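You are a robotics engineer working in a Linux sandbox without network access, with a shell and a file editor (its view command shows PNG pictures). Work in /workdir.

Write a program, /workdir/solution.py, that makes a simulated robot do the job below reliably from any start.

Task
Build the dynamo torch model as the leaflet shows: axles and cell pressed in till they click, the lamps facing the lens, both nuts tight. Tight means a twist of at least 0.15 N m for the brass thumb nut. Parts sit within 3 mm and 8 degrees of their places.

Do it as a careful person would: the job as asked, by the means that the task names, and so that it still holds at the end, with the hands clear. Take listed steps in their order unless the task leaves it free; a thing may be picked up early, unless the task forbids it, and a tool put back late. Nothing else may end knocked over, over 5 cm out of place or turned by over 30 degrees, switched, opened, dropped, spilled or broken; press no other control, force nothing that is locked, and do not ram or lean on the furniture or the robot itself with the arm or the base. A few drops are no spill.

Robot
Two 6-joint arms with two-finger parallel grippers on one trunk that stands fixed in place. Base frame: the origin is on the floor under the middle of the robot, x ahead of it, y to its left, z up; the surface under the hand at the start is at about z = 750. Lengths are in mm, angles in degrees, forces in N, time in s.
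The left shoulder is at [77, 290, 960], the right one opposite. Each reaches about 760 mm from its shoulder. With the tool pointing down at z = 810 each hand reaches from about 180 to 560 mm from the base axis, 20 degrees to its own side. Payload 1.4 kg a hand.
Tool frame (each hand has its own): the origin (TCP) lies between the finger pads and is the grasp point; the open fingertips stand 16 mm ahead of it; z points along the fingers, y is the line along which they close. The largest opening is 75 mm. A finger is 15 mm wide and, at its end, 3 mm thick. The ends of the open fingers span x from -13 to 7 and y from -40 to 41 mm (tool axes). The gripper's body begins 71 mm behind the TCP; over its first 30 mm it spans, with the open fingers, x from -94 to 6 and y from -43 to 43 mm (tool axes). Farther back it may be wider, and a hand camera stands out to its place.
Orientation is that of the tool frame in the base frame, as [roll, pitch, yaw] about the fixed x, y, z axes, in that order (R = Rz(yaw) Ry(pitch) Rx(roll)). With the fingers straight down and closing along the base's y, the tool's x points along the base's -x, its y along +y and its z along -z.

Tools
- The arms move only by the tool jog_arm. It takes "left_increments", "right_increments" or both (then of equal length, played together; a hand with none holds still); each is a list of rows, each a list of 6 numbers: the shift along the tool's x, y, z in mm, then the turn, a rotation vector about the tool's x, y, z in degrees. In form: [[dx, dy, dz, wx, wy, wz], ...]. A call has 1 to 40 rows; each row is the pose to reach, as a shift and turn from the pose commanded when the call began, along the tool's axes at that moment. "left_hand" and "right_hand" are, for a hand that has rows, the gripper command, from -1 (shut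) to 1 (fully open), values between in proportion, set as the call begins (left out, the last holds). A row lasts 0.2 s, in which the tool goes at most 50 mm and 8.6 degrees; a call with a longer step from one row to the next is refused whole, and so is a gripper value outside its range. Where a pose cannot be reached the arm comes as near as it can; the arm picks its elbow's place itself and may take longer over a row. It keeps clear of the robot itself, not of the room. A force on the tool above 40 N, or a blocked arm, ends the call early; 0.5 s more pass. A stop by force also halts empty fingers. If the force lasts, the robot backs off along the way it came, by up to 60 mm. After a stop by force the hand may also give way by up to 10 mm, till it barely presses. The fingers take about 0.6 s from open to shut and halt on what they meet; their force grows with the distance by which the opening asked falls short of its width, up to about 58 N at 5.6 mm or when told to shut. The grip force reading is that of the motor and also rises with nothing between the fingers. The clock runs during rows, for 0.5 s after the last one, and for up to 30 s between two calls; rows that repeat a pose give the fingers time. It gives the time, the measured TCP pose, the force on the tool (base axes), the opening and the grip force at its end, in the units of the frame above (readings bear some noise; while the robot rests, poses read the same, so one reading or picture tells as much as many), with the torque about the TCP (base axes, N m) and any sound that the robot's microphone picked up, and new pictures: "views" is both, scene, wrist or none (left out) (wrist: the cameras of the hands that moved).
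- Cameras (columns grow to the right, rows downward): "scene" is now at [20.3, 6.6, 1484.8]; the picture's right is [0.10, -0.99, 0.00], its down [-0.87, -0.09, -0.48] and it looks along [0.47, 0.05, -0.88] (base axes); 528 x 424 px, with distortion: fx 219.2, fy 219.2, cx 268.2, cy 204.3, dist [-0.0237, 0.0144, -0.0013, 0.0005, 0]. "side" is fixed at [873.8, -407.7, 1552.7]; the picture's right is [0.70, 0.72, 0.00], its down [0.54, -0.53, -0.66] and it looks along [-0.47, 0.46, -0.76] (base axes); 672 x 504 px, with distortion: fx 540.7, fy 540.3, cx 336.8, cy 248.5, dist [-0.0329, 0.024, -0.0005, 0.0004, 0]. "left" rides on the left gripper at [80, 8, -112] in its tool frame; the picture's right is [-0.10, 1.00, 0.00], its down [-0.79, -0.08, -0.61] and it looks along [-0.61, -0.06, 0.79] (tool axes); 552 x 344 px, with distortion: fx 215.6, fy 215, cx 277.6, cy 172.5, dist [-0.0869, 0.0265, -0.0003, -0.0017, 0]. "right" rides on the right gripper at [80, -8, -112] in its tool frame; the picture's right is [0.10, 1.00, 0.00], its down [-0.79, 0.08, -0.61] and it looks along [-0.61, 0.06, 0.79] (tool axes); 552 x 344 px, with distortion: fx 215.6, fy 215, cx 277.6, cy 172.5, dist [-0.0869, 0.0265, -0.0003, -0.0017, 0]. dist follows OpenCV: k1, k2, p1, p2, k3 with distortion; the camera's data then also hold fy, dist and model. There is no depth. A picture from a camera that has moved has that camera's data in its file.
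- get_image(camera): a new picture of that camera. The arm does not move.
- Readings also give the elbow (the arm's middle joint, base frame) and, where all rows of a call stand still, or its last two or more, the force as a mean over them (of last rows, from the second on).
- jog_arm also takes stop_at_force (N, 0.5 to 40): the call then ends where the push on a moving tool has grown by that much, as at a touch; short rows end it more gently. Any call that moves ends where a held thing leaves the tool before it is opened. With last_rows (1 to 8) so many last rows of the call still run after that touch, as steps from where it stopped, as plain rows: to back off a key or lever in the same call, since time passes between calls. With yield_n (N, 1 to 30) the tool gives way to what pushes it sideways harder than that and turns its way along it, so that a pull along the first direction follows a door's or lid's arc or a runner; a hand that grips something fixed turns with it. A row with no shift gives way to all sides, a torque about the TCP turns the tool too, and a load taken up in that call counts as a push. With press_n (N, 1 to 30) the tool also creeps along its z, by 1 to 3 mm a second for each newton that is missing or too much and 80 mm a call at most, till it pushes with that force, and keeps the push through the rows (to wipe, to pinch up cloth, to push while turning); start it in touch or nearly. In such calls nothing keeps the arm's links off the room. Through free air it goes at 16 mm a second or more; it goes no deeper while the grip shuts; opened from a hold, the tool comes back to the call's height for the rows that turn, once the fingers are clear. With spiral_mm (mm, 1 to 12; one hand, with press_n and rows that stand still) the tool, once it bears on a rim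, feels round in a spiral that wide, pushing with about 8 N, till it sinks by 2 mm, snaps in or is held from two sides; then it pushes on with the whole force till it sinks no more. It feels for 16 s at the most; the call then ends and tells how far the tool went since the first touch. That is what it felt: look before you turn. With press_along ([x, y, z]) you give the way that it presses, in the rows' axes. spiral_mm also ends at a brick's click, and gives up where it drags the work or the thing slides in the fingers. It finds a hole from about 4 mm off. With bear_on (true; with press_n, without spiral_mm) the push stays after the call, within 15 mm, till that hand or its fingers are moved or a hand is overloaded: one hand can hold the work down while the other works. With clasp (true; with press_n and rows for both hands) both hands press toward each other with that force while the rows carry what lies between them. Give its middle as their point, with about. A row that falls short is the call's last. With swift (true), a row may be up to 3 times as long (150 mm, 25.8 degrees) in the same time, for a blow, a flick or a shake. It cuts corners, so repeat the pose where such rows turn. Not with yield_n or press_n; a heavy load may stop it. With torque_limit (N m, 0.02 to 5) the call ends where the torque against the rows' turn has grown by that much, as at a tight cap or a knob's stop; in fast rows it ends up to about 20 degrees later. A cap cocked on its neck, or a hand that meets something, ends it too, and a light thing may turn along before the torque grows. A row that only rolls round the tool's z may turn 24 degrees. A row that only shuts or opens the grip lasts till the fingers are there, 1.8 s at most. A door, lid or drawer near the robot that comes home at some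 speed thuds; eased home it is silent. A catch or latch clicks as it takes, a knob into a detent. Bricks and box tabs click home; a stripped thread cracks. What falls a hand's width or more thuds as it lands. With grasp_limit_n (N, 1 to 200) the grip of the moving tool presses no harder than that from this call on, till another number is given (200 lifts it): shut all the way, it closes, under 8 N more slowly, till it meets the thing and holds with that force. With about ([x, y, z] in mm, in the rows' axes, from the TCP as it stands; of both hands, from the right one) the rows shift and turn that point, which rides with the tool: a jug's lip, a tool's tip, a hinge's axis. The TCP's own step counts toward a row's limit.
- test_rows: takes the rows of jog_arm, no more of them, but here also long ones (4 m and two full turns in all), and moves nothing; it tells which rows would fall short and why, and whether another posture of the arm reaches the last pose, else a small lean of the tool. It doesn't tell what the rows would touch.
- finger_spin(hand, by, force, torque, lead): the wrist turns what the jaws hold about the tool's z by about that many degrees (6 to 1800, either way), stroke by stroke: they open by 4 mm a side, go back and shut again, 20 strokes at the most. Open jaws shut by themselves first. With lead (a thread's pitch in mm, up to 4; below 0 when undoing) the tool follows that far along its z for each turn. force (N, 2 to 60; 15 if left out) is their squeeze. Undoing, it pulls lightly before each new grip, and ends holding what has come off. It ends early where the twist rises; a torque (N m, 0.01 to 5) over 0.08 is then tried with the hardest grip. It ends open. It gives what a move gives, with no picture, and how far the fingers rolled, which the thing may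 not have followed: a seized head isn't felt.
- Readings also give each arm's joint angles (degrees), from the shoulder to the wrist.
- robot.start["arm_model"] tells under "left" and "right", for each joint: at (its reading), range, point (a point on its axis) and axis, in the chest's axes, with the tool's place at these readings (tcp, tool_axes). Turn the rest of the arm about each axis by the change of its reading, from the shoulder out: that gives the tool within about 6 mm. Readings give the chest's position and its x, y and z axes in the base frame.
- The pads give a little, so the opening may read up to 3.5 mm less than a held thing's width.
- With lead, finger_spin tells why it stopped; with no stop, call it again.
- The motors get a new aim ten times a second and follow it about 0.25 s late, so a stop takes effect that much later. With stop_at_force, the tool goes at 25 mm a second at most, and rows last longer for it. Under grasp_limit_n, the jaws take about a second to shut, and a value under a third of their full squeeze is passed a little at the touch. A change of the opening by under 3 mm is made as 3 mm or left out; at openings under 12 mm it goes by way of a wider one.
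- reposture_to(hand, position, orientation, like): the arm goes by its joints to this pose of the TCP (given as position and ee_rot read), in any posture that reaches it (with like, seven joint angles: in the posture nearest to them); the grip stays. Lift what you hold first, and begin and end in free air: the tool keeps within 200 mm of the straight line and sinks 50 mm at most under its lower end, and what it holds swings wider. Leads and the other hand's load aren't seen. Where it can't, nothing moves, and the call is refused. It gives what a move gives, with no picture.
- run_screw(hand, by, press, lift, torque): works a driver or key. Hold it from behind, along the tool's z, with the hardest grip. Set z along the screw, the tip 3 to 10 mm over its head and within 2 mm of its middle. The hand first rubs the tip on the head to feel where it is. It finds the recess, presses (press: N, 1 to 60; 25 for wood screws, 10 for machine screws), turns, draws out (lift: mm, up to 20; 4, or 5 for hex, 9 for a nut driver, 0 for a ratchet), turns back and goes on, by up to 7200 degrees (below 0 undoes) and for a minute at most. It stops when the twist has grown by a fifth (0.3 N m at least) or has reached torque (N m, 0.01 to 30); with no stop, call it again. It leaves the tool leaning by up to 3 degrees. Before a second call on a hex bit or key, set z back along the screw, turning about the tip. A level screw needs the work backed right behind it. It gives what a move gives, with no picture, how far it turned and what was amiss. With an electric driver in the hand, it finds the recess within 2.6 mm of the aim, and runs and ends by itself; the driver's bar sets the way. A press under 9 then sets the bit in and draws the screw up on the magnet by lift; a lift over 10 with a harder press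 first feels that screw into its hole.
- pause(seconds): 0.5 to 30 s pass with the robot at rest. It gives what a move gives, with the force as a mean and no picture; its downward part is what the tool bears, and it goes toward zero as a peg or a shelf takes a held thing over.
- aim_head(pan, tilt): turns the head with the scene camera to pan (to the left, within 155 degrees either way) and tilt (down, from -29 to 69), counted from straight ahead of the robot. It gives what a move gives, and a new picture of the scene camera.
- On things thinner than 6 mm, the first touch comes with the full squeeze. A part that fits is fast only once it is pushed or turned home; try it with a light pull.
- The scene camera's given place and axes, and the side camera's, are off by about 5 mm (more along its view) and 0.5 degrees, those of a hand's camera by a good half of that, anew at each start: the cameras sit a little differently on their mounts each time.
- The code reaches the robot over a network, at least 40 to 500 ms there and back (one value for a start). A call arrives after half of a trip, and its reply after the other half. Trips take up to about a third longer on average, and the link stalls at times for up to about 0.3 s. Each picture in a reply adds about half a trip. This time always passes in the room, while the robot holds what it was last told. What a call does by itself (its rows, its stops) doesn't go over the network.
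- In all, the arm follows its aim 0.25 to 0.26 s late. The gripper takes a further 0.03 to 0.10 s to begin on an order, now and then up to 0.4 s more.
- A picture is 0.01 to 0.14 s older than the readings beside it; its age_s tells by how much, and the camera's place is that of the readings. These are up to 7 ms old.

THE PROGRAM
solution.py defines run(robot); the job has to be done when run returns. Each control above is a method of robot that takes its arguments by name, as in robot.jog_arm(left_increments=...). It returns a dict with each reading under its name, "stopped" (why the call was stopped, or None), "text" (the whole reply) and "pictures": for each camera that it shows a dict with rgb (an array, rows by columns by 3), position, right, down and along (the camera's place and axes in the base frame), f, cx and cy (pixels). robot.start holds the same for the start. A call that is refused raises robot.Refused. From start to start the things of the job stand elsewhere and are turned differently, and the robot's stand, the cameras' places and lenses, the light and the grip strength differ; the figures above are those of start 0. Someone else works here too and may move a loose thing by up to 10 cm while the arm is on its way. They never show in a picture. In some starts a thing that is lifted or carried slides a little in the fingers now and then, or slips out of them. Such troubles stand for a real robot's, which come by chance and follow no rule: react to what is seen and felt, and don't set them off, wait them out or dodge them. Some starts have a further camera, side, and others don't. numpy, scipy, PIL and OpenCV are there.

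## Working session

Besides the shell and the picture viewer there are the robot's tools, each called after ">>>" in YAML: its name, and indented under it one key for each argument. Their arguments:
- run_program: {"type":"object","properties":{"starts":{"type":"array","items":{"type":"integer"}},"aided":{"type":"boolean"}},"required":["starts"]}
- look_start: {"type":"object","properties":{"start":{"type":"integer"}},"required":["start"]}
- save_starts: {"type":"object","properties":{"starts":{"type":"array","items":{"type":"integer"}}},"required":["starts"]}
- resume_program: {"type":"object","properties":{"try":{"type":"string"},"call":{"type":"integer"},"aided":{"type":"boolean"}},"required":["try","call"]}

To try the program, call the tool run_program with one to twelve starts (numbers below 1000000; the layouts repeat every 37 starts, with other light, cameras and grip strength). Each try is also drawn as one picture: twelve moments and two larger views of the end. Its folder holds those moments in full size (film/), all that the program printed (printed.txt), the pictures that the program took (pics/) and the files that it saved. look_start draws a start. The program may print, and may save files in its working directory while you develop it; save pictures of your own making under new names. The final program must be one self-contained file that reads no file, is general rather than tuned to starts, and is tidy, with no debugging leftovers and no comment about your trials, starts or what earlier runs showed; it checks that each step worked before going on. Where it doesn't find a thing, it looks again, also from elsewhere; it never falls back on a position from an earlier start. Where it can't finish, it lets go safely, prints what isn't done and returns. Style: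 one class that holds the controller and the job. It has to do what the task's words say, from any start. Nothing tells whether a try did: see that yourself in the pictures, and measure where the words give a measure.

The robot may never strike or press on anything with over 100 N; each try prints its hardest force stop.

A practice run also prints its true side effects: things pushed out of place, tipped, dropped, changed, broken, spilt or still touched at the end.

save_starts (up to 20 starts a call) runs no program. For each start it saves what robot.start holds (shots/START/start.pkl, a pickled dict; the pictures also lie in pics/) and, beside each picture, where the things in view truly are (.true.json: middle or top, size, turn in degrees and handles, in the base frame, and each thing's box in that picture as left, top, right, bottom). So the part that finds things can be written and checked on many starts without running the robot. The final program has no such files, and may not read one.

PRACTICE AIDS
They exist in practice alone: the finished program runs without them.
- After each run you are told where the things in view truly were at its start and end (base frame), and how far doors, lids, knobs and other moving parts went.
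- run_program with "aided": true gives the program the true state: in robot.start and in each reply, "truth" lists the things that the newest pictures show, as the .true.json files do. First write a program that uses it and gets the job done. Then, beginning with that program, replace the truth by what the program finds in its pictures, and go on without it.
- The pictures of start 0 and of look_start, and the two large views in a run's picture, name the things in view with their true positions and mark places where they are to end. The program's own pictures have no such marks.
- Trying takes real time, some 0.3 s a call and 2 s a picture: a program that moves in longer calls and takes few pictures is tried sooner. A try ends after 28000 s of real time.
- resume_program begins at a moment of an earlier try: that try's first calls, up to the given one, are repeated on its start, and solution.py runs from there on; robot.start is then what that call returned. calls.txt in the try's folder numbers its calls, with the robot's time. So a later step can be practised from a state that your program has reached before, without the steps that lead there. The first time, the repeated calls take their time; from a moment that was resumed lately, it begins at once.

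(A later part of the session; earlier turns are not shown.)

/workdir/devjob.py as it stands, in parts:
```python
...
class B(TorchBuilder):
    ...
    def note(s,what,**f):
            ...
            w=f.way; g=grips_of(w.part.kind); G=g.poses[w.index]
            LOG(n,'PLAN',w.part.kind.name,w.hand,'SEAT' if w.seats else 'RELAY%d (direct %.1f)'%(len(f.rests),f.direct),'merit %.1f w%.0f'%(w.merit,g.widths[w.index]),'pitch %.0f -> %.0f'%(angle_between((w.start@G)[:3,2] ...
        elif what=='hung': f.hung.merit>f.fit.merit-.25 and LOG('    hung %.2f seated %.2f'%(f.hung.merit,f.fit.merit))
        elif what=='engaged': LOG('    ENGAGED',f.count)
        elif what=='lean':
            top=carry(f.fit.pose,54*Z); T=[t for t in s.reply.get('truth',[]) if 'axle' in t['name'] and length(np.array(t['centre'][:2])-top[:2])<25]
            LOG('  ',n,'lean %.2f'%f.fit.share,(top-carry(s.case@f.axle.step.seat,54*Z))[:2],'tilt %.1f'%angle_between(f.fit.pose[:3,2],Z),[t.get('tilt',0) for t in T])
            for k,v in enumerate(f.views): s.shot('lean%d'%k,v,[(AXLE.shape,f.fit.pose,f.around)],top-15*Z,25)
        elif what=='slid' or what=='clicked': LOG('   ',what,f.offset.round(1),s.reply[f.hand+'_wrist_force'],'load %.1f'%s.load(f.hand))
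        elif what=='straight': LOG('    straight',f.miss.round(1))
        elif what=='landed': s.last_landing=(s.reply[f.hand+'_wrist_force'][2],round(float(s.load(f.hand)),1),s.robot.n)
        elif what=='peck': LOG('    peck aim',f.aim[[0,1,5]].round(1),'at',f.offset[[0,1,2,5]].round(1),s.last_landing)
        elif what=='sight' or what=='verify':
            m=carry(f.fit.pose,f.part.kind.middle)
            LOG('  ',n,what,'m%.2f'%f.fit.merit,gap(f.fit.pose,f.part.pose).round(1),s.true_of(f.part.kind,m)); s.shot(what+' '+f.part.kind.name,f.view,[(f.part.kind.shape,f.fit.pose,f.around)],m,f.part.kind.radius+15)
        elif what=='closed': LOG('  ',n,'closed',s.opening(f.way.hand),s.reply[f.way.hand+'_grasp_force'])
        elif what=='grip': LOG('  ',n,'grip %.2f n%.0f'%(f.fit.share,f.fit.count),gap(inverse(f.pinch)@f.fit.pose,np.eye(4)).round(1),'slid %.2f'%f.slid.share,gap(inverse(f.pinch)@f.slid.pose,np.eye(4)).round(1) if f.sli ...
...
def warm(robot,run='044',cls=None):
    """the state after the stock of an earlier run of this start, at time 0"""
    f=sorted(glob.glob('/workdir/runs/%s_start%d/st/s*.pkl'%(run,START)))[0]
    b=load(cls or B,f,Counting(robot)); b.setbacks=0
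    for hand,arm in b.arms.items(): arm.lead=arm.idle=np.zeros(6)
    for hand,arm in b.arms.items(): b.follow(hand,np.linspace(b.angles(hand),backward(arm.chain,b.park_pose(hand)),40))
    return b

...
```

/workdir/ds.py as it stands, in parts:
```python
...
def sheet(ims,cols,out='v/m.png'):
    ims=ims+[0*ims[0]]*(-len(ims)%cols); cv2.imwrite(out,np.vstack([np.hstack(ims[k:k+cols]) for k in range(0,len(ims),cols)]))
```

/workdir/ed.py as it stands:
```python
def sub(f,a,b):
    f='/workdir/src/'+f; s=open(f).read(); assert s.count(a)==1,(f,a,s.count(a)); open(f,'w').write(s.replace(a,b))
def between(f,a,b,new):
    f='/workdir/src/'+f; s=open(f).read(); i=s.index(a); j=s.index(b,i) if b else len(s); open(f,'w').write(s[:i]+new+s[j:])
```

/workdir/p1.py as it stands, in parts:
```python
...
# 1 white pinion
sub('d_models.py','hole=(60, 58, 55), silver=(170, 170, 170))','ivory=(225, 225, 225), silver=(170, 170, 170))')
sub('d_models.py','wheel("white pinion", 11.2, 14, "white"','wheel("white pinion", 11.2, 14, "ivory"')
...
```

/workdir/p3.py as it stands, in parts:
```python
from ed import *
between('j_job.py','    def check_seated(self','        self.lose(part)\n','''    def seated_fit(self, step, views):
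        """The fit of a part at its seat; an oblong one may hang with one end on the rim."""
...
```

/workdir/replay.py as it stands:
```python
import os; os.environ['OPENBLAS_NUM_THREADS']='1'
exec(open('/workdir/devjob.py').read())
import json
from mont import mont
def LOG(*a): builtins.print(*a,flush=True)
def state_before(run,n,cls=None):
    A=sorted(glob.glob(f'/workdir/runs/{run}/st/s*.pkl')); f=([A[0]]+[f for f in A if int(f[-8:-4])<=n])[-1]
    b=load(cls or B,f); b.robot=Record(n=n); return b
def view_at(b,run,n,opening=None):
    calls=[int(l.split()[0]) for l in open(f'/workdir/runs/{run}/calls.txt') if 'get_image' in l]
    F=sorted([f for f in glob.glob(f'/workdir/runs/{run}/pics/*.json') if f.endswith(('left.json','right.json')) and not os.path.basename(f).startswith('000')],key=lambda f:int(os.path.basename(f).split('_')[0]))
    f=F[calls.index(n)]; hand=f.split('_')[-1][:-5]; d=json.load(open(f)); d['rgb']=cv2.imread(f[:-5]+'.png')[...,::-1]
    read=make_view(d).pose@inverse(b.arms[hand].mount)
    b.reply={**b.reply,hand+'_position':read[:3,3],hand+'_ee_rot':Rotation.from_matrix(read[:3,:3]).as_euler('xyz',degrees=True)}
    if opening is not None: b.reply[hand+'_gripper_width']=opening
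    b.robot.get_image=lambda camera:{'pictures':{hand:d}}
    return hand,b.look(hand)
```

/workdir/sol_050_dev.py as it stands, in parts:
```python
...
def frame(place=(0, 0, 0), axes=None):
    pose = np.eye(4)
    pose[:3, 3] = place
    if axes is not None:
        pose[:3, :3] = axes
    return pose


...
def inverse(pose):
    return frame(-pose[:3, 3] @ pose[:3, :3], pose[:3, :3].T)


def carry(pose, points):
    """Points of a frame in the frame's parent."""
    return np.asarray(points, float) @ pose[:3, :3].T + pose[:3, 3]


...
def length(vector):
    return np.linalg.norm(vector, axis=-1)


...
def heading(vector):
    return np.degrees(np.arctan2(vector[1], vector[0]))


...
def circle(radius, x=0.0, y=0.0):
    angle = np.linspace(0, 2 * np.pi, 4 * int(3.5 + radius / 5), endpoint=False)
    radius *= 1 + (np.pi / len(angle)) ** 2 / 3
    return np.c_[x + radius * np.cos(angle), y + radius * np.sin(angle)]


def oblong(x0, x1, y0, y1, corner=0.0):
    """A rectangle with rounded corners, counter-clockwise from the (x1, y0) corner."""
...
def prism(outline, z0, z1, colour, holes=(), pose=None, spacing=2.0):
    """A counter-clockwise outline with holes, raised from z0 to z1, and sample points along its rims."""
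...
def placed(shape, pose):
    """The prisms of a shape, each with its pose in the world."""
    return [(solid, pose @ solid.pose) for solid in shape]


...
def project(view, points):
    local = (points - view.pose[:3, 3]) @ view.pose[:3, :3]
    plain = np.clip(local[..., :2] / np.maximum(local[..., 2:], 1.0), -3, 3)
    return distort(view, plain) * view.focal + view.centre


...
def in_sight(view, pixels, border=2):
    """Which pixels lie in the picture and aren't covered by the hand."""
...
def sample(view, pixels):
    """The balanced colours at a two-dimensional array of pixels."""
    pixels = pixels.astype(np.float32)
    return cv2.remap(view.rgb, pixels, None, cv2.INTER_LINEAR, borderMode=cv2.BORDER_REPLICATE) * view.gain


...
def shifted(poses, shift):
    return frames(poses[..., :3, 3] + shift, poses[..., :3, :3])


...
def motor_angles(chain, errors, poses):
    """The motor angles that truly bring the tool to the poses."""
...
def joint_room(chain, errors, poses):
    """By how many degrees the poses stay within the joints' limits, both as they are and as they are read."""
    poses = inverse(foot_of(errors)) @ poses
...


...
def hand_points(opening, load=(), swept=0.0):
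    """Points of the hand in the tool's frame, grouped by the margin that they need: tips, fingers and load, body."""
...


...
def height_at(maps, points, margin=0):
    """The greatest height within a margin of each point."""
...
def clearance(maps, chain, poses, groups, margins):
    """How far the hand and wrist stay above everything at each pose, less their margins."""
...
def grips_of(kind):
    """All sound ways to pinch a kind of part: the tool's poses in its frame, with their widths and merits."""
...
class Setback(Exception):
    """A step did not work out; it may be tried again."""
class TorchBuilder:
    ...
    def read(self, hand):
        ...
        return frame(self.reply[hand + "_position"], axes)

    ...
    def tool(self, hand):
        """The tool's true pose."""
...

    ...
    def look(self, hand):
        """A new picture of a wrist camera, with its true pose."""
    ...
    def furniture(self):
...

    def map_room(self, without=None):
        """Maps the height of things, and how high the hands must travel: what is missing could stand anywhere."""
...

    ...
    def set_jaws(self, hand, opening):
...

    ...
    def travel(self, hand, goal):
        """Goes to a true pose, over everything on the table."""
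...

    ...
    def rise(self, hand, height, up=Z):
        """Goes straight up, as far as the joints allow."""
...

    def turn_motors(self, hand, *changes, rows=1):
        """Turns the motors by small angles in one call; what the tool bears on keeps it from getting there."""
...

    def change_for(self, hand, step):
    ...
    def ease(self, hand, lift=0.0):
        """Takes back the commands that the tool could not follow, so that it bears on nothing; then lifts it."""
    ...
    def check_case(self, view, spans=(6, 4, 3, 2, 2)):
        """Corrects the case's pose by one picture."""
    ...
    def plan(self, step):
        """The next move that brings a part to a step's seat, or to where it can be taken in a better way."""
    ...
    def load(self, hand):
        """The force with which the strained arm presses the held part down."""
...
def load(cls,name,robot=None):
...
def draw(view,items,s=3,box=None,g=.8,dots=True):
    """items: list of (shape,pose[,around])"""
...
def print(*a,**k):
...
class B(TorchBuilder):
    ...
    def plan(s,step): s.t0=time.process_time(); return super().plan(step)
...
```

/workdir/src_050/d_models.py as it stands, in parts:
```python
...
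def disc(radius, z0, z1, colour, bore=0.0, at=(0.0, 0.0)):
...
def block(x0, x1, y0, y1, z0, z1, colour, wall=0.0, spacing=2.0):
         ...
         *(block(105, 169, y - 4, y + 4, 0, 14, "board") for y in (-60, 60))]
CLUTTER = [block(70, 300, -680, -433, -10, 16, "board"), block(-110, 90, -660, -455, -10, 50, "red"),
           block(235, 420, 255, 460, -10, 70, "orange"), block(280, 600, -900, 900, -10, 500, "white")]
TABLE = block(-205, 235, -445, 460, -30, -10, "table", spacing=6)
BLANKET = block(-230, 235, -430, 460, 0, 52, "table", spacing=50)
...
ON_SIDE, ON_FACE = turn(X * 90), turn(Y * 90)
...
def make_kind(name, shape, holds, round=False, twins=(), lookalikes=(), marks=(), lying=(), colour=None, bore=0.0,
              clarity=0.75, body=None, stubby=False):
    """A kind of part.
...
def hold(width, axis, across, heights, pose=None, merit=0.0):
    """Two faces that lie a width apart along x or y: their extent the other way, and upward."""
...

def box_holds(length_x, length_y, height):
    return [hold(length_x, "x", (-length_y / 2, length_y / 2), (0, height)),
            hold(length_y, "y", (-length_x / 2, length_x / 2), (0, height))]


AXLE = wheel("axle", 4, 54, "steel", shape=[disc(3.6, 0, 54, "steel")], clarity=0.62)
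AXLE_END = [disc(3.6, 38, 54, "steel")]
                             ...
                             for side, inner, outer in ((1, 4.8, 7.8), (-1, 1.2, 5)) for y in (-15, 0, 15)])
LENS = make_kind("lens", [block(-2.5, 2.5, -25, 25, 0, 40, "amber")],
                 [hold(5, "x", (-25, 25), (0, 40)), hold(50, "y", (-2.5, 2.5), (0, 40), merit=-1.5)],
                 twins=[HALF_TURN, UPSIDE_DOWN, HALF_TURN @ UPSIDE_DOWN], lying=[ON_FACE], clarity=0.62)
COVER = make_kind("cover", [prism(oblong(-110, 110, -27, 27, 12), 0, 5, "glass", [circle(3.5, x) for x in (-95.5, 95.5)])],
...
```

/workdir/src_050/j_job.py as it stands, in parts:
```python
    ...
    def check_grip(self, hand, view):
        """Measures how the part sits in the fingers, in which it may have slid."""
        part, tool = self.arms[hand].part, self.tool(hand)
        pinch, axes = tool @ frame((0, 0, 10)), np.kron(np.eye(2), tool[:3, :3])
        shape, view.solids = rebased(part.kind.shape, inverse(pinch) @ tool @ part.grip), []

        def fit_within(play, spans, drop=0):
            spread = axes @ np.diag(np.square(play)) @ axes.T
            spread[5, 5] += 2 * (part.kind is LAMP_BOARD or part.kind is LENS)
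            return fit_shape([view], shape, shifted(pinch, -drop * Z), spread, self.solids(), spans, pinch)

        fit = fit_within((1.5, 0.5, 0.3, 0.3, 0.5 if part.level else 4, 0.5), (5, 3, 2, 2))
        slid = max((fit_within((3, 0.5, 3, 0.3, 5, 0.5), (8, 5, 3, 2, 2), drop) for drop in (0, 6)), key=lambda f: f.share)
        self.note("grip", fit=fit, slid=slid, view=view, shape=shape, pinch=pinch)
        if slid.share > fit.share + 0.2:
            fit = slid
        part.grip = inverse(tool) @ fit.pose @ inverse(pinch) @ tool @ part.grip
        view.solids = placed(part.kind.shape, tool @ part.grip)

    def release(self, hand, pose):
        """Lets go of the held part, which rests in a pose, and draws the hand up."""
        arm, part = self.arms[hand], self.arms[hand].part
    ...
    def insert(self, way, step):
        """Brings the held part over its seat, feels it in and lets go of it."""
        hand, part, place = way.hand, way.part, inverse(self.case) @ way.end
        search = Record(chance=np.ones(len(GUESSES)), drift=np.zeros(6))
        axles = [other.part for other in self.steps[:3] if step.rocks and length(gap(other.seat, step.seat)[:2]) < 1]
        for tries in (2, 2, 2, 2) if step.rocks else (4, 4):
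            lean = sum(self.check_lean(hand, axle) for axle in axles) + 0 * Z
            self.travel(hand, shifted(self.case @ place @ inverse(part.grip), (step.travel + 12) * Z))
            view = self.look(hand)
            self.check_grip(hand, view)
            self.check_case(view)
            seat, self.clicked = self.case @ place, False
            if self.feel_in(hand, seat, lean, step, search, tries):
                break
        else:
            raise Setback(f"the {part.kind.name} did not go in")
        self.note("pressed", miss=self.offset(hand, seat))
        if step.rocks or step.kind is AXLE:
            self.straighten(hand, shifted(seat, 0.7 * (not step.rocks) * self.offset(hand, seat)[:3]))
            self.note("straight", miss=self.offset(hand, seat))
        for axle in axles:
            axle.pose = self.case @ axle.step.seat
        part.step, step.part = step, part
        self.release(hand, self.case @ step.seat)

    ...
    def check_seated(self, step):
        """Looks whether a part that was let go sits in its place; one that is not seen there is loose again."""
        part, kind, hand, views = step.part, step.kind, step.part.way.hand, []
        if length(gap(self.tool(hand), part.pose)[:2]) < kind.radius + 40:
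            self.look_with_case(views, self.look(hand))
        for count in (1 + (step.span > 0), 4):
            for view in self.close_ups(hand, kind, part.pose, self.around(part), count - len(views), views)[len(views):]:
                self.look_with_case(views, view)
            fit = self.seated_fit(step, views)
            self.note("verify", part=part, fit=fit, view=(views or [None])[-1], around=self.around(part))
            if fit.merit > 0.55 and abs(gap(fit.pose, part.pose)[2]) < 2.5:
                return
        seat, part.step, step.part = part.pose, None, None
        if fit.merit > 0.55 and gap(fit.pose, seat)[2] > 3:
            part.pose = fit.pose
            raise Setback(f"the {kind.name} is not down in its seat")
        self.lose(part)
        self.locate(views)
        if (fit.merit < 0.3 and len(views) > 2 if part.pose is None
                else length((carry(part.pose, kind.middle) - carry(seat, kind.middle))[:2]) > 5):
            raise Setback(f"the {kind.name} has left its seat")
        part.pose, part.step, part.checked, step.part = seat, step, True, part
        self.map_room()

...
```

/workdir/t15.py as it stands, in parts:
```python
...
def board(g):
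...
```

```bash
cd /workdir && cat > t108.py <<'EOF'
import re,glob,numpy as np,collections
n=0;V=collections.defaultdict(list)
for f in sorted(glob.glob('runs/047_start*/log.txt')+glob.glob('runs/050_start*/log.txt')):
    L=[l for l in open(f) if 'hung' not in l and ' case ' not in l and 'jog_arm' not in l]; name=''
    for i,l in enumerate(L):
        if 'PLAN' in l: name=re.search(r'PLAN (.*?) (left|right) (\w+)',l).group(1,3)
        m=re.match(r'\s*#(\d+) verify m([\d.]+)',l)
        if m and 'verify' in L[i-1]: V[name[0]].append(m[2])
        m=re.match(r'\s*#(\d+) grip ([\d.]+) n\d+ \[.*?\] slid ([\d.]+) *(\[.*\])?',l)
        if m:
            n+=1
            if float(m[3])>float(m[2])+.195:
                out=''
                for x in L[i+1:]:
                    if 'peck' in x: out+='p'
                    elif 'ENGAGED' in x: out+='E'
                    elif 'grip' in x: out+='g'
                    elif 'verify' in x or 'SETBACK' in x or 'inspected' in x: out+=' '+re.sub(r'\s+',' ',x)[:45]; break
                print(f[5:8],f.split('start')[1][:-8],*name,'#'+m[1],m[2],m[3],re.sub(r'\s+',' ',m[4]),out)
print(n,dict(V))
EOF
python3 t108.py | cut -c1-200
```

```text
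047 38 black pinion RELAY1 #314 0.28 0.54 [ -0.1 -0.3 -4.2 -0. -14.3 -0. ]  #319 SETBACK the black pinion could not be se
047 38 black pinion RELAY1 #323 0.20 0.44 [ 3.4 0.1 1.1 0. 13.9 0.1]   #345 inspected black pinion m1.34 [428. 434.
047 38 switch SEAT #620 0.47 0.74 [ 0.6 0.1 -0.2 0. -3.1 -0.1] pE  #635 verify m0.96 [ 0. 0.2 -0.3 -0.1 0.2 0.7
047 38 lens SEAT #1075 0.30 0.54 [ 3.5 -1. 1.1 0.3 11.9 -0.7] ppE  #1101 verify m1.00 [-0. 0.1 -2.6 -0.3 -0.2 -
047 43 white pinion RELAY1 #600 0.18 0.42 [ 2.9 -0.5 2.9 0. -1.6 -0. ]   #618 inspected white pinion m1.03 [292. 382.
047 48 cell RELAY2 #582 0.51 0.71 [-1.5 0.6 3.1 -0. -1.7 0. ]   #601 inspected cell m0.91 [ 342. -145. 771.]
047 49 switch SEAT #513 0.45 0.69 [-0.7 -0.1 0.6 0. -4.5 -0. ] pE  #528 verify m0.96 [-0. -0.1 -0.6 -0.1 0.1 0.
047 51 lever SEAT #378 0.54 0.79 [ 3.8 -0.1 -0.9 0.1 1.4 0. ] ppgppgppE  #459 verify m1.06 [-0.1 0.5 2.1 0.9 -0.2 -0.
047 53 nut RELAY1 #1024 0.38 0.60 [ 1.4 0.4 -3.1 -0. 2.8 -0.1]  #1031 SETBACK the nut slipped out of the fing
047 61 flywheel SEAT #417 0.57 0.84 [ 1.8 -0.4 3.6 -0. 1.1 0. ] ppgpE  #464 verify m1.18 [-0.5 -0.2 1.4 -0.2 -0. 0.
047 68 white pinion RELAY1 #672 0.38 0.92 [ 2.9 0.2 1.5 0. -0.1 -0. ]   #689 inspected white pinion m1.22 [355. 349.
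050 100 switch SEAT #544 0.60 0.80 [ 0.6 0.1 0.7 0. -3.2 -0.1] pEppE  #580 verify m1.16 [-0.2 -0.3 0.3 0.7 0.1 -0.
050 101 axle SEAT #274 0.44 0.80 [-0.1 0.8 -0.5 0.1 -1.2 0.1] pE  #291 verify m1.40 [ 0.1 -0.5 -2.2 -1. -0.2 0
050 102 switch SEAT #630 0.38 0.63 [-1.4 -0.2 1.1 0. -5.2 0.1] pEppE  #672 verify m0.94 [ 0. -0.2 0.5 0.2 -0.1 -0.
050 104 axle SEAT #179 0.57 0.85 [ 0. -0.3 -0.1 -0.1 0.7 -0. ] pE  #196 verify m1.49 [-0.3 -1. -3.2 -2.5 0.7 -0
050 104 axle SEAT #213 0.56 0.77 [-0.5 0. 0. 0. 3.4 0. ] pEpE  #247 verify m0.86 [ 0.2 0.5 -0.7 1.3 -0.5 0.
050 104 nut RELAY1 #1332 0.17 0.40 [ 0.1 -0. -0.7 -0. 7.9 -0. ]   #1351 inspected nut m0.73 [456. 509. 768.] t
050 107 axle SEAT #199 0.45 0.68 [ 0.9 -0.4 -0.3 -0.1 6.1 -0. ] pEpEpEpE  #273 verify m1.08 [-0.5 -0.5 -3.2 -1.2 0.9 -
050 108 switch SEAT #501 0.52 0.72 [-0.7 -0. -0.9 -0. 4.2 0. ] pE  #519 verify m1.18 [ 0.5 -0. 0. -0.4 0.3 -0.5
050 108 nut RELAY1 #1134 0.47 0.68 [ 3.3 -0.1 -5.7 0. 0.4 -0. ]   #1159 inspected nut m0.95 [ 442. -345. 768.]
050 109 coil SEAT #397 0.45 0.73 [ 1. -0.3 5.2 0. 2.1 0. ] pE  #421 verify m1.10 [-0. -0.2 -0.1 0. 0.2 -0. 
050 109 nut RELAY1 #962 0.56 0.79 [ 0.5 0.4 2.4 -0. 4. 0.1]   #981 inspected nut m0.87 [ 306. -112. 769.] 
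050 92 white pinion SEAT #503 0.19 0.48 [-2.5 0.2 -1.3 0. 1.1 0. ] ppE  #532 verify m0.90 [ 0. 0.1 -0.4 -0.3 0. 0. ]
050 92 switch SEAT #556 0.35 0.67 [ 6.4 0.2 4. -0. -7. 0. ] pE  #572 verify m0.50 [-0. 0. 3. 0. 0.1 0.1] [([
050 94 cover SEAT #940 0.57 0.80 [ 0.8 0.3 -4.3 0. 0.5 -0. ] pE  #959 verify m1.20 [ 0. 0.1 0.7 0.3 -0.9 -0.4
050 94 nut RELAY1 #1081 0.11 0.31 [-4.4 -0.6 -2.1 0. -3.4 0. ]   #1100 inspected nut m0.87 [ 327. -151. 768.]
050 95 switch SEAT #574 0.57 0.77 [-0.3 -0. 0.8 -0. -4.3 0. ] pE  #592 verify m1.13 [ 0. -0.3 -0.2 0. -0. 0. ]
050 99 black pinion RELAY2 #320 0.18 0.48 [ -2.8 -0.1 1.7 0. -12.2 -0. ]   #339 inspected black pinion m0.80 [351. 411.
625 {'lens': ['0.64'], 'axle': ['1.19', '1.35', '1.15', '1.21', '1.38', '1.29', '1.30', '1.25'], 'black pinion': ['1.01', '0.93', '1.06'], 'lamp board': ['0.84', '0.86'], 'sleeve': ['1.00', '0.74', '0
```

```bash
cd /workdir && python3 - <<'EOF'
from ed import *
sub('j_job.py','''        """Measures how the part sits in the fingers, in which it may have slid."""''','''        """Measures how the part sits in the fingers; tells whether it has slid so far that this is in doubt."""''')
sub('j_job.py','''        view.solids = placed(part.kind.shape, tool @ part.grip)

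''','''        view.solids = placed(part.kind.shape, tool @ part.grip)
        return fit is slid and length(gap(fit.pose, pinch)) > 7

''')
sub('j_job.py','''            self.check_grip(hand, view)
            self.check_case(view)
''','''            if self.check_grip(hand, view):
                part.failures += 1
                raise Setback(f"the {part.kind.name} has slid in the fingers")
            self.check_case(view)
''')
sub('j_job.py','''        if (fit.merit < 0.3 and len(views) > 2 if part.pose is None
                else length((carry(part.pose, kind.middle) - carry(seat, kind.middle))[:2]) > 5):
''','''        if (fit.merit < 0.4 and len(views) > 2 if part.pose is None else abs(part.pose[2, 2]) < 0.95
                or length((carry(part.pose, kind.middle) - carry(seat, kind.middle))[:2]) > 5):
''')
EOF
python3 t108.py | tail -1 | cut -c150-700; cat > t109.py <<'EOF'
exec(open('/workdir/ds.py').read())
b=state_before('050_start100',700); part=[p for p in b.parts if p.kind is REFLECTOR][0]; kind=REFLECTOR
b.map_room(part); print(carry(part.pose,kind.points).min(0),carry(part.pose,kind.points).max(0),'board',b.board[:3,3],heading(b.board[:,0]),'foot',b.furniture()[-1][1][:3,3])
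print([(p.kind.name,carry(p.pose,p.kind.middle).round().tolist()) for p in b.parts if p.step is None and p.pose is not None and length(p.pose[:2,3]-part.pose[:2,3])<130])
g=grips_of(kind); arm=b.arms['right']; tools=part.pose@g.poses
ok=(tools[:,2,2]<-.2)&(np.abs(tools[:,2,1])<.26); tools=tools[ok]; W=g.widths[ok]
r0=joint_room(arm.chain,arm.errors,tools); r1=joint_room(arm.chain,arm.errors,shifted(tools,50*Z))
cl=np.array([clearance(b.maps,arm.chain,t[None],hand_points(w+10,swept=10),TIGHT)[0] for t,w in zip(tools,W)])
print(len(tools),(r0>2).sum(),(r1>2).sum(),(cl>-2.4).sum())
for name,key in (('reach ok',np.where(np.minimum(r0,r1)>2,cl,-999)),('clear ok',np.where(cl>-2.4,np.minimum(r0,r1),-999))):
    print(name)
    for k in np.argsort(-key)[:5]: print('  w',W[k],'room %.0f %.0f clear %.1f'%(r0[k],r1[k],cl[k]),tools[k][:3,3].round(),'z',tools[k][:3,2].round(2),'x',tools[k][:3,0].round(2),motor_angles(arm.chain,arm.errors,tools[k]).round())
EOF
python3 t109.py; python3 mont.py runs/050_start100/dbg/0668_insp*.jpg -c 3 -s 1.3
```

```text
d': ['0.84', '0.86'], 'sleeve': ['1.00', '0.74', '0.76', '0.81', '0.76', '0.64', '0.85', '0.84'], 'cell': ['0.75', '0.58', '0.56', '0.64', '0.87', '0.57'], 'nut': ['1.02', '1.15', '0.09', '0.35', '1.00', '1.16', '1.23'], 'white pinion': ['0.77', '0.70', '0.24'], 'switch': ['0.45']}
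[ 167.6  -333.22  751.91] [ 225.68 -284.66  771.91] board [355.07 103.51 760.  ] 0.15131936940255078 foot [ 7.98  7.88 -2.9 ]
[('reflector', [197.0, -309.0, 762.0]), ('nut', [313.0, -289.0, 760.0])]
2100 1454 1454 0
reach ok
  w 50 room 42 34 clear -10.9 [ 203. -288.  766.] z [-0.2  -0.68 -0.71] x [-0.2  -0.68  0.71] [ 41.  43. 133.  41. 113. -24.]
  w 50 room 41 35 clear -12.7 [ 202. -289.  764.] z [-0.2  -0.68 -0.71] x [-0.2  -0.68  0.71] [ 41.  44. 134.  40. 113. -24.]
  w 50 room 37 28 clear -17.2 [ 204. -284.  767.] z [-0.22 -0.76 -0.61] x [-0.17 -0.58  0.79] [ 43.  51. 127.  48. 114. -20.]
  w 50 room 37 29 clear -18.4 [ 204. -285.  766.] z [-0.22 -0.76 -0.61] x [-0.17 -0.58  0.79] [ 43.  51. 127.  48. 115. -20.]
  w 50 room 38 29 clear -19.6 [ 203. -287.  765.] z [-0.22 -0.76 -0.61] x [-0.17 -0.58  0.79] [ 42.  51. 127.  47. 115. -20.]
clear ok
  w 50 room -47 -47 clear -735.8 [ 196. -312.  761.] z [ 0.27  0.93 -0.26] x [-0.07 -0.25 -0.97] [ -64.   51.  136.   60.   50. -165.]
  w 50 room -47 -47 clear -736.3 [ 196. -310.  761.] z [ 0.27  0.93 -0.26] x [-0.07 -0.25 -0.97] [ -63.   51.  136.   59.   50. -165.]
  w 50 room -47 -47 clear -736.8 [ 197. -309.  760.] z [ 0.27  0.93 -0.26] x [-0.07 -0.25 -0.97] [ -63.   51.  137.   59.   49. -165.]
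  w 50 room -47 -46 clear -737.4 [ 197. -306.  760.] z [ 0.27  0.93 -0.26] x [-0.07 -0.25 -0.97] [ -62.   52.  137.   58.   49. -165.]
  w 50 room -46 -46 clear -738.4 [ 198. -303.  759.] z [ 0.27  0.93 -0.26] x [-0.07 -0.25 -0.97] [ -62.   52.  138.   57.   48. -164.]
```

View /workdir/v/m.png

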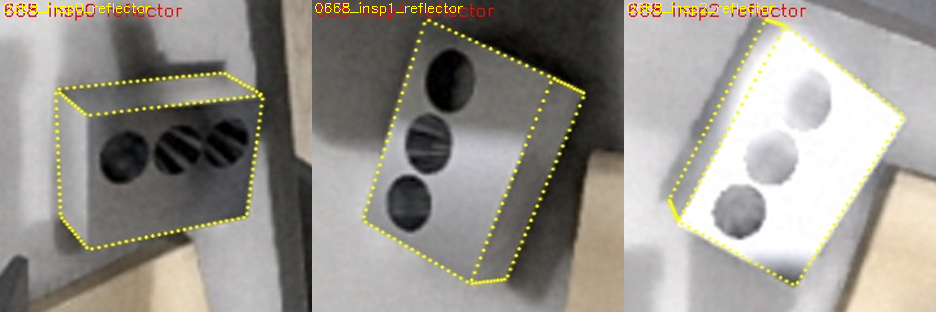

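```bash
cd /workdir && python3 - <<'EOF'
from ed import *
between('d_models.py','def box_holds','AXLE = wheel','''def box_holds(length_x, length_y, height, merit_y=0.0):
    across_x, across_y = (-length_x / 2, length_x / 2), (-length_y / 2, length_y / 2)
    return [hold(length_x, "x", across_y, (0, height)), hold(length_y, "y", across_x, (0, height), merit=merit_y),
            hold(height, "y", across_x, across_y, frame(Z * height / 2, ON_SIDE), merit_y - 1)]


''')
sub('d_models.py','''LENS = make_kind("lens", [block(-2.5, 2.5, -25, 25, 0, 40, "amber")],
                 [hold(5, "x", (-25, 25), (0, 40)), hold(50, "y", (-2.5, 2.5), (0, 40), merit=-1.5)],
''','''LENS = make_kind("lens", [block(-2.5, 2.5, -25, 25, 0, 40, "amber")], box_holds(5, 50, 40, -1.5),
''')
EOF
python3 t109.py | sed -n 3,7p; cat > t110.py <<'EOF'
exec(open('/workdir/ds.py').read())
class D(B):
    def save(s,**k): pass
for k in range(3):
    b=state_before('050_start100',700,D); b.setbacks=0; b.dice=np.random.default_rng(k); b.t0=0
    b.plan(b.steps[12])
EOF
python3 t110.py | cut -c1-200; cat t62.py | cut -c1-240
```

```text
4620 2389 2417 0
reach ok
  w 36 room 27 32 clear -10.5 [ 210. -313.  780.] z [-0.13  0.04 -0.99] x [-0.95  0.28  0.13] [-11.  11. 148.  27.  90.   6.]
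  w 50 room 42 34 clear -10.9 [ 203. -288.  766.] z [-0.2  -0.68 -0.71] x [-0.2  -0.68  0.71] [ 41.  43. 133.  41. 113. -24.]
  w 36 room 22 28 clear -11.2 [ 216. -315.  782.] z [-0. -0. -1.] x [-0.96  0.28  0.  ] [-11.   4. 153.  21.  91.   6.]
#700 PLAN reflector left SEAT merit -inf w20 pitch 90 -> 180 tcp [ -0. -20. -12.] from [ 202. -292.  762.] to [367.  -9. 787.] cpu 0.5
import os; os.environ['OPENBLAS_NUM_THREADS']='1'
exec(open('/workdir/devjob.py').read())
def LOG(*a): pass
def trial(f):
    b=load(B,f); b.robot=Record(n=0); [setattr(p,'certain',True) for p in b.parts]; line='%s missing %s: '%(f.split('/')[1],[p.kind.name for p in b.missing()]); t=time.process_time()
    for step in b.steps:
        if b.missing(step.kind): continue
        out=[]; w=None
        for b.setbacks in range(5):
            try:
                for leg in range(6):
                    w=b.plan(step); G=grips_of(step.kind).poses[w.index]; out.append('%s%.1f(%.0f>%.0f)'%(w.hand[0],w.merit,angle_between((w.start@G)[:3,2],-Z),angle_between((w.end@G)[:3,2],-Z)))
                    if w.seats: break
                    w.part.pose=w.end; w.part.level=w.part.certain=True
                break
            except Setback as e: out.append('X'); w=None
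        if w is None: w=Record(part=[p for p in b.parts if p.kind is step.kind and p.step is None][0],merit=-9)
        if len(out)>1 or w.merit<3: line+=' | %s %s'%(step.kind.name,' '.join(out))
        w.part.pose=b.case@step.seat; w.part.step=step; step.part=w.part
    builtins.print(line,'%.0fs'%(time.process_time()-t),flush=True)
if __name__=='__main__':
    for st in sys.argv[1:]: trial(f'runs/016_start{st}/stock.pkl' if st.isdigit() else st)Traceback (most recent call last):
  File "/workdir/t110.py", line 6, in <module>
    b.plan(b.steps[12])
    ~~~~~~^^^^^^^^^^^^^
  File "<string>", line 37, in plan
  File "/workdir/core.py", line 1879, in plan
    raise Setback(f"no way to move the {kind.name}")
Setback: no way to move the reflector
```

```bash
cd /workdir && cat >> t109.py <<'EOF'
key=np.where(np.minimum(r0,r1)>2,cl,-999)
for k in np.argsort(-key)[[0,1,2,3,6,9]]:
    t=tools[k]; out=[]
    for grp,m,l in zip(hand_points(W[k]+10,swept=10),TIGHT,TIGHT):
        P=carry(t,grp); h=height_at(b.maps,P,m); be=(h>STAND.high[2]-8)&(P[:,2]<STAND.low[2]-15); h[be]=height_at(b.maps,P[be]+OVERHANG*X,m); c=P[:,2]-h-l; j=c.argmin(); out.append('%.0f @%s tool%s h%.0f'%(c[j],P[j].round(),grp[j].round(),h[j]))
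    print(W[k],t[:3,3].round(),t[:3,2].round(2),' ; '.join(out))
print(b.maps[0][np.ix_(np.arange(-380,-230,15)+800,np.arange(130,260,10))]//10)
EOF
python3 t109.py | tail -16 | sed -E 's/ +/ /g' | cut -c1-240
```

```text
36 [ 210. -313. 780.] [-0.13 0.04 -0.99] 12 @[ 221. -289. 763.] tool[-6. 26. 16.] h750 ; -10 @[ 255. -350. 802.] tool[-51. -23. -30.] h810 ; -620 @[ 152. -317. 888.] tool[ 68. -20. -100.] h1500
50 [ 203. -288. 766.] [-0.2 -0.68 -0.71] -11 @[ 238. -276. 751.] tool[-26. -30. -4.] h760 ; -77 @[ 163. -230. 791.] tool[-13. 54. -49.] h865 ; -53 @[ 174. -231. 821.] tool[ 6. 43. -71.] h865
36 [ 216. -315. 782.] [-0. -0. -1.] 14 @[ 229. -291. 766.] tool[-6. 26. 16.] h750 ; -11 @[ 244. -366. 802.] tool[-41. -41. -20.] h810 ; -626 @[ 156. -276. 882.] tool[ 68. 20. -100.] h1500
36 [ 187. -306. 772.] [-0.13 0.04 -0.99] 4 @[ 198. -282. 755.] tool[-6. 26. 16.] h750 ; -11 @[ 252. -349. 802.] tool[-70. -23. -39.] h810 ; -628 @[ 140. -272. 880.] tool[ 68. 20. -100.] h1500
36 [ 208. -312. 772.] [-0. -0. -1.] 4 @[ 221. -289. 756.] tool[-6. 26. 16.] h750 ; -11 @[ 250. -349. 801.] tool[-51. -23. -30.] h810 ; -636 @[ 148. -274. 872.] tool[ 68. 20. -100.] h1500
50 [ 202. -289. 764.] [-0.2 -0.68 -0.71] -13 @[ 232. -276. 749.] tool[-26. -25. -4.] h760 ; -78 @[ 165. -262. 790.] tool[ 7. 44. -30.] h865 ; -55 @[ 174. -233. 819.] tool[ 6. 43. -71.] h865
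[[ 865 865 865 865 750 750 750 750 750 750 750 750 809]
 [ 865 865 865 865 750 750 750 750 750 750 750 750 809]
 [1500 865 865 865 750 750 750 750 750 750 750 750 750]
 [1500 1500 865 865 750 750 750 750 750 750 750 750 750]
 [1500 1500 865 865 750 750 750 750 750 750 750 750 750]
 [1500 1500 865 865 750 750 750 750 750 750 750 750 750]
 [1500 1500 865 865 750 750 750 750 750 750 750 750 750]
 [1500 1500 865 865 750 750 750 760 760 760 760 760 760]
 [1500 1500 865 865 750 750 750 760 760 760 760 760 760]
 [1500 865 865 865 750 750 750 760 760 760 760 760 760]]
```

```bash
cd /workdir && cat > t111.py <<'EOF'
exec(open('/workdir/ds.py').read())
b=load(B,sorted(glob.glob('runs/050_start100/st/v*.pkl'))[0]); p=np.array([230,-360,770.])
V=sorted([v for v in b.views if in_sight(v,project(v,p[None]),60).all()],key=lambda v:length(v.pose[:3,3]-p)); print(len(V))
ims=[]
for v in V[:4]:
    im=draw(v,[(CLUTTER,b.board,[]),([STAND],b.furniture()[-1][1],[])],1,None) if 0 else np.ascontiguousarray(v.rgb[...,::-1].astype(np.uint8))
    for s,pose in b.furniture():
        P=carry(pose,np.c_[s.rim,np.full(len(s.rim),s.high[2])]); px=project(v,P); ok=in_sight(Record(**{**vars(v),'hidden':None}),px,0)
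        for q in px[ok]: cv2.circle(im,tuple(q.round().astype(int)),1,(0,255,255),-1)
    ims.append(im)
sheet(ims,2)
EOF
python3 t111.py; ls runs/050_start100/pics | head -8
```

```text
5
000_left.json
000_left.png
000_right.json
000_right.png
000_scene.json
000_scene.png
000_side.json
000_side.png
```

View /workdir/v/m.png

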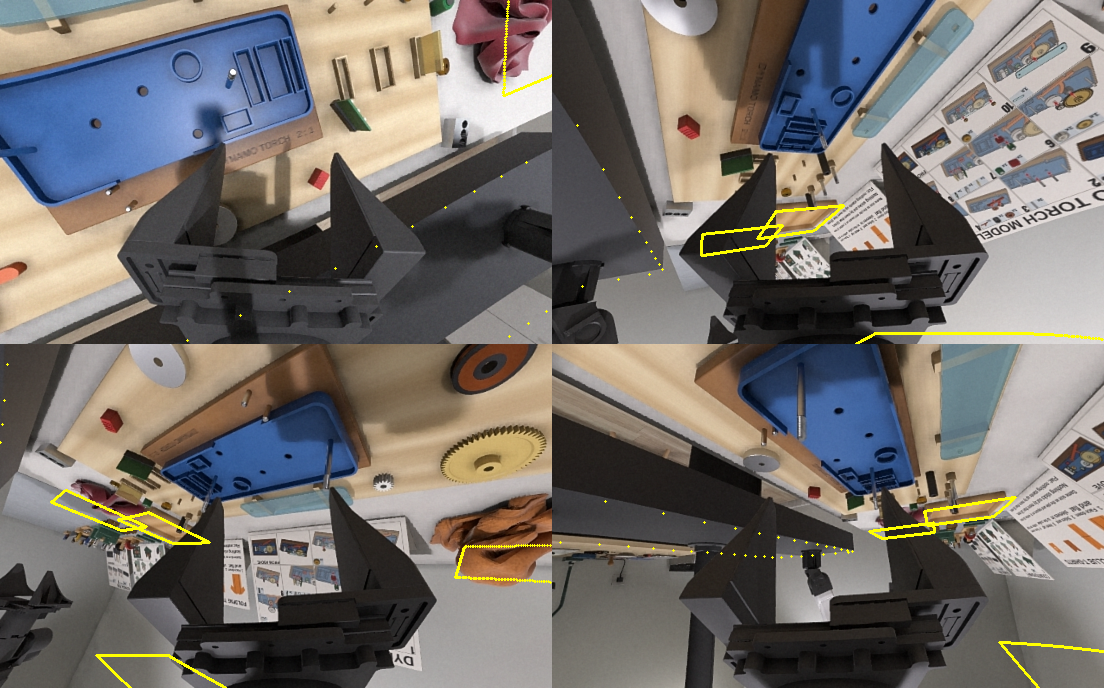

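```bash
cd /workdir && cat > t112.py <<'EOF'
exec(open('/workdir/ds.py').read())
b=state_before('050_start100',700); part=[p for p in b.parts if p.kind is REFLECTOR][0]; kind=REFLECTOR
for name,new in (('round',prism(oblong(-110,90,-660,-455,60),-10,45,'red')),('low',prism(oblong(-110,90,-660,-455,60),-10,25,'red')),('none',block(0,1,-600,-599,-10,0,'red'))):
    CLUTTER[1]=new; b.map_room(part)
    g=grips_of(kind); arm=b.arms['right']; tools=part.pose@g.poses
    ok=(tools[:,2,2]<-.2)&(np.abs(tools[:,2,1])<.26); tools=tools[ok]; W=g.widths[ok]
    r0=joint_room(arm.chain,arm.errors,tools); r1=joint_room(arm.chain,arm.errors,shifted(tools,50*Z))
    cl=np.array([clearance(b.maps,arm.chain,t[None],hand_points(w+10,swept=10),TIGHT)[0] for t,w in zip(tools,W)])
    key=np.where(np.minimum(r0,r1)>2,cl,-999); print(name,(key>0).sum())
    for k in np.argsort(-key)[[0,3]]: print('  w',W[k],'room %.0f %.0f clear %.1f'%(r0[k],r1[k],cl[k]),tools[k][:3,3].round(),'z',tools[k][:3,2].round(2),'x',tools[k][:3,0].round(2))
EOF
python3 t112.py
```

```text
round 0
  w 36 room 25 29 clear -10.8 [ 202. -310.  767.] z [-0.13  0.04 -0.99] x [-0.95  0.28  0.13]
  w 36 room 30 34 clear -11.1 [ 195. -309.  777.] z [-0.25  0.07 -0.97] x [-0.93  0.27  0.26]
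low 4
  w 36 room 43 31 clear 2.6 [ 222. -316.  783.] z [-0.37  0.11 -0.92] x [-0.89  0.26  0.38]
  w 36 room 43 32 clear 0.8 [ 221. -316.  781.] z [-0.37  0.11 -0.92] x [-0.89  0.26  0.38]
none 30
  w 36 room 41 32 clear 14.0 [ 214. -314.  783.] z [-0.37  0.11 -0.92] x [-0.89  0.26  0.38]
  w 36 room 41 32 clear 12.2 [ 214. -314.  781.] z [-0.37  0.11 -0.92] x [-0.89  0.26  0.38]
```

```bash
cd /workdir && cat > t113.py <<'EOF'
exec(open('/workdir/ds.py').read())
xs,ys,zs=np.arange(-130,101,10),np.arange(-520,-399,10),np.arange(-5,70,3)
G=np.stack(np.meshgrid(xs,ys,zs,indexing='ij'),-1).reshape(-1,3).astype(float); yes=np.zeros(len(G)); no=np.zeros(len(G))
for st in (89,92,94,99,100,101,102,104,107):
    b=load(B,sorted(glob.glob(f'runs/050_start{st}/st/v*.pkl'))[0]); P=carry(b.board,G)
    for v in b.views:
        px=project(v,P); ok=in_sight(v,px,3)&(length(P-v.pose[:3,3])<480)&((P-v.pose[:3,3])@v.pose[:3,2]>100)
        if ok.sum()<50: continue
        c=sample(v,px[None])[0]+10; red=(c[:,0]>1.3*c[:,1])&(c[:,2]>.85*c[:,1])|(c.sum(1)<130)
        yes+=ok&red; no+=ok&~red
occ=((yes/(yes+no+1e-6)>.85)&(yes>5)).reshape(len(xs),len(ys),len(zs)); H=np.where(occ,zs,-10).max(2)
print('   ',ys); [print('%4d'%x,h) for x,h in zip(xs,H)]
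EOF
python3 t113.py; cat > solution.py <<'EOF'
import os; os.environ['OPENBLAS_NUM_THREADS']='1'
exec(open('/workdir/devjob.py').read())
CAP=15
def run(robot):
    b=warm(robot,'050'); h='right'; b.set_jaws(h,0)
    for x,y in ((0,-520),(-60,-490)):
        p=carry(b.board,(x,y,100.)); b.travel(h,frame(p,DOWN))
        for k in range(22):
            b.turn_motors(h,b.change_for(h,-5*UP_WAY),rows=2); t=carry(inverse(b.board),carry(b.tool(h),(0,0,16.))); f=b.reply[h+'_wrist_force'][2]
            if k>5: LOG(t.round(),f)
            if f>8 or t[2]<0: break
        b.look(h); b.ease(h); b.rise(h,80)
EOF
```

```text
    [-520 -510 -500 -490 -480 -470 -460 -450 -440 -430 -420 -410 -400]
-130 [-10 -10 -10 -10 -10 -10 -10 -10 -10 -10 -10 -10 -10]
-120 [-10 -10 -10 -10 -10 -10 -10 -10 -10 -10 -10 -10 -10]
-110 [-10 -10 -10 -10 -10 -10 -10 -10 -10 -10 -10 -10 -10]
-100 [-10 -10 -10 -10 -10 -10 -10 -10 -10 -10 -10 -10 -10]
 -90 [ 10   4 -10 -10 -10 -10 -10 -10 -10 -10 -10 -10 -10]
 -80 [ 16  16  19 -10 -10 -10 -10 -10 -10 -10 -10 -10 -10]
 -70 [ 31  25  25  19 -10 -10 -10 -10 -10 -10 -10 -10 -10]
 -60 [ 37  40  40  40  28 -10 -10 -10 -10 -10 -10 -10 -10]
 -50 [ 40  49  49  43  43 -10 -10 -10 -10 -10 -10 -10 -10]
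 -40 [ 46  52  52  52  55 -10 -10 -10 -10 -10 -10 -10 -10]
 -30 [ 52  61  61  67  64  46 -10 -10 -10 -10 -10 -10 -10]
 -20 [ 67  64  58  61  67  61  10 -10 -10 -10 -10 -10 -10]
 -10 [ 67  61  67  67  67  67  61  10 -10 -10 -10 -10 -10]
   0 [ 64  64  67  67  67  64  55  28 -10 -10 -10 -10 -10]
  10 [ 58  64  64  67  64  67  52  28   1 -10 -10 -10 -10]
  20 [ 61  61  64  67  64  64  46  34 -10 -10 -10 -10 -10]
  30 [ 55  58  58  58  61  58  55  10 -10 -10 -10 -10 -10]
  40 [ 46  49  49  52  58  52  40 -10 -10 -10 -10 -10 -10]
  50 [ 40  43  43  43  43  40  16 -10 -10 -10 -10 -10 -10]
  60 [ 34  34  31  31  34  28 -10 -10 -10 -10 -10 -10 -10]
  70 [ 28  22  22  22  19 -10 -10 -10 -10 -10 -10 -10 -10]
  80 [ 10 -10 -10 -10 -10 -10 -10 -10 -10 -10 -10 -10 -10]
  90 [-10 -10 -10 -10 -10 -10 -10 -10 -10 -10 -10 -10 -10]
 100 [-10 -10 -10 -10 -10 -10 -10 -10 -10 -10 -10 -10 -10]
```

>>> run_program:
  starts: [100]
  aided: true

```text
start 100: the program ran to its end; ended at 58 s after 47 calls; force stops 0; side effects: none; picture: runs/052_start100/film.png
truly, at the start (base frame, mm): torch model case middle [355.0, 95.0, 805.0], turned -90.0 degrees; toothed lever middle [239.0, 387.0, 765.0], turned 72.0 degrees; black pinion middle [384.0, 460.0, 772.0], turned -117.0 degrees; copper coil middle [355.0, 355.0, 766.0], turned -23.0 degrees; model flywheel middle [219.0, 106.0, 766.0], turned 24.0 degrees; short white pinion middle [485.0, 255.0, 767.0], turned -153.0 degrees; yellow gear middle [476.0, 369.0, 769.0], turned 48.0 degrees; red switch block middle [225.0, -41.0, 770.0], turned -49.0 degrees; lamp board middle [294.0, -106.0, 780.0], turned -64.0 degrees; model reflector middle [198.0, -317.0, 760.0], turned 166.0 degrees; model lens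 middle [337.0, -245.0, 780.0], turned -90.0 degrees; spacer sleeve middle [449.0, -92.0, 784.0], turned -68.0 degrees; spacer sleeve middle [498.0, -272.0, 784.0], turned -148.0 degrees; clear cover middle [492.0, 95.0, 776.0], turned -90.0 degrees; steel axle middle [487.0, -120.0, 787.0], turned -90.0 degrees; steel axle middle [487.0, -175.0, 787.0], turned -90.0 degrees
truly, at the end (base frame, mm): torch model case middle [355.0, 95.0, 805.0], turned -90.0 degrees; toothed lever middle [239.0, 387.0, 765.0], turned 72.0 degrees; black pinion middle [384.0, 460.0, 772.0], turned -117.0 degrees; copper coil middle [355.0, 355.0, 766.0], turned -23.0 degrees; model flywheel middle [219.0, 106.0, 766.0], turned 24.0 degrees; short white pinion middle [485.0, 255.0, 767.0], turned -153.0 degrees; yellow gear middle [476.0, 369.0, 769.0], turned 48.0 degrees; red switch block middle [225.0, -41.0, 770.0], turned -49.0 degrees; lamp board middle [294.0, -106.0, 780.0], turned -64.0 degrees; model reflector middle [198.0, -317.0, 760.0], turned 166.0 degrees; model lens middle [337.0, -245.0, 780.0], turned -90.0 degrees; spacer sleeve middle [449.0, -92.0, 784.0], turned -68.0 degrees; spacer sleeve middle [498.0, -272.0, 784.0], turned -148.0 degrees; clear cover middle [492.0, 95.0, 776.0], turned -90.0 degrees; steel axle middle [487.0, -120.0, 787.0], turned -90.0 degrees; steel axle middle [487.0, -175.0, 787.0], turned -90.0 degrees
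```

```bash
cd /workdir && sed -E 's/ +/ /g' runs/052_start100/log.txt | tr '\n' ';' | cut -c1-1200
```

```text
[ 2. -519. 52.] 0.0;[ 2. -520. 47.] 0.6;[ 2. -520. 42.] -0.1;[ 2. -520. 37.] -0.1;[ 1. -519. 32.] 0.9;[ 2. -520. 28.] 1.2;[ 1. -520. 22.] 0.0;[ 1. -520. 16.] 0.7;[ 1. -519. 11.] -0.3;[ 0. -519. 6.] -0.1;[ 1. -521. 2.] 0.5;[ 1. -521. -3.] 0.6;[ -57. -492. 53.] 1.1;[ -58. -490. 48.] -0.7;[ -57. -490. 43.] -0.4;[ -58. -489. 37.] 0.1;[ -57. -490. 32.] -0.7;[ -57. -490. 28.] 0.0;[ -57. -490. 23.] 0.5;[ -59. -490. 18.] 0.2;[ -58. -490. 13.] 1.0;[ -57. -490. 8.] 1.2;[ -57. -491. 3.] 0.4;[ -58. -491. -2.] -0.3;
```

```bash
cd /workdir && python3 - <<'EOF'
from ed import *
sub('d_models.py','''CLUTTER = [block(70, 300, -680, -433, -10, 16, "board"), block(-110, 90, -660, -455, -10, 50, "red"),
''','''CLUTTER = [block(70, 300, -680, -433, -10, 16, "board"),
           disc(88, -10, 10, "red", at=(0, -540)), disc(55, -10, 40, "red", at=(0, -540)),
''')
EOF
python3 t110.py | cut -c1-200; ls -d runs/04[456]_start*/ | sed 's/runs\///; s/_start/:/; s/\///' | tr '\n' ' '
```

```text
#700 PLAN reflector right RELAY2 (direct -inf) merit 5.0 w36 pitch 23 -> 23 tcp [ 15. -16.  18.] from [ 202. -292.  762.] to [ 236. -201.  770.] cpu 4.4
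#700 PLAN reflector right RELAY3 (direct -inf) merit 3.8 w36 pitch 23 -> 23 tcp [ 21. -27.  18.] from [ 202. -292.  762.] to [ 255. -200.  770.] cpu 15.9
#700 PLAN reflector right RELAY3 (direct -inf) merit 5.0 w36 pitch 23 -> 23 tcp [ 15. -16.  18.] from [ 202. -292.  762.] to [ 259. -119.  770.] cpu 6.1
044:0 044:10 044:13 044:17 044:22 044:23 044:29 044:36 044:4 044:5 044:7 044:8 045:4 045:5 045:7 046:0 046:10 046:13 046:17 046:22 046:23 046:29 046:36 046:4 046:5 046:7 046:8 
```

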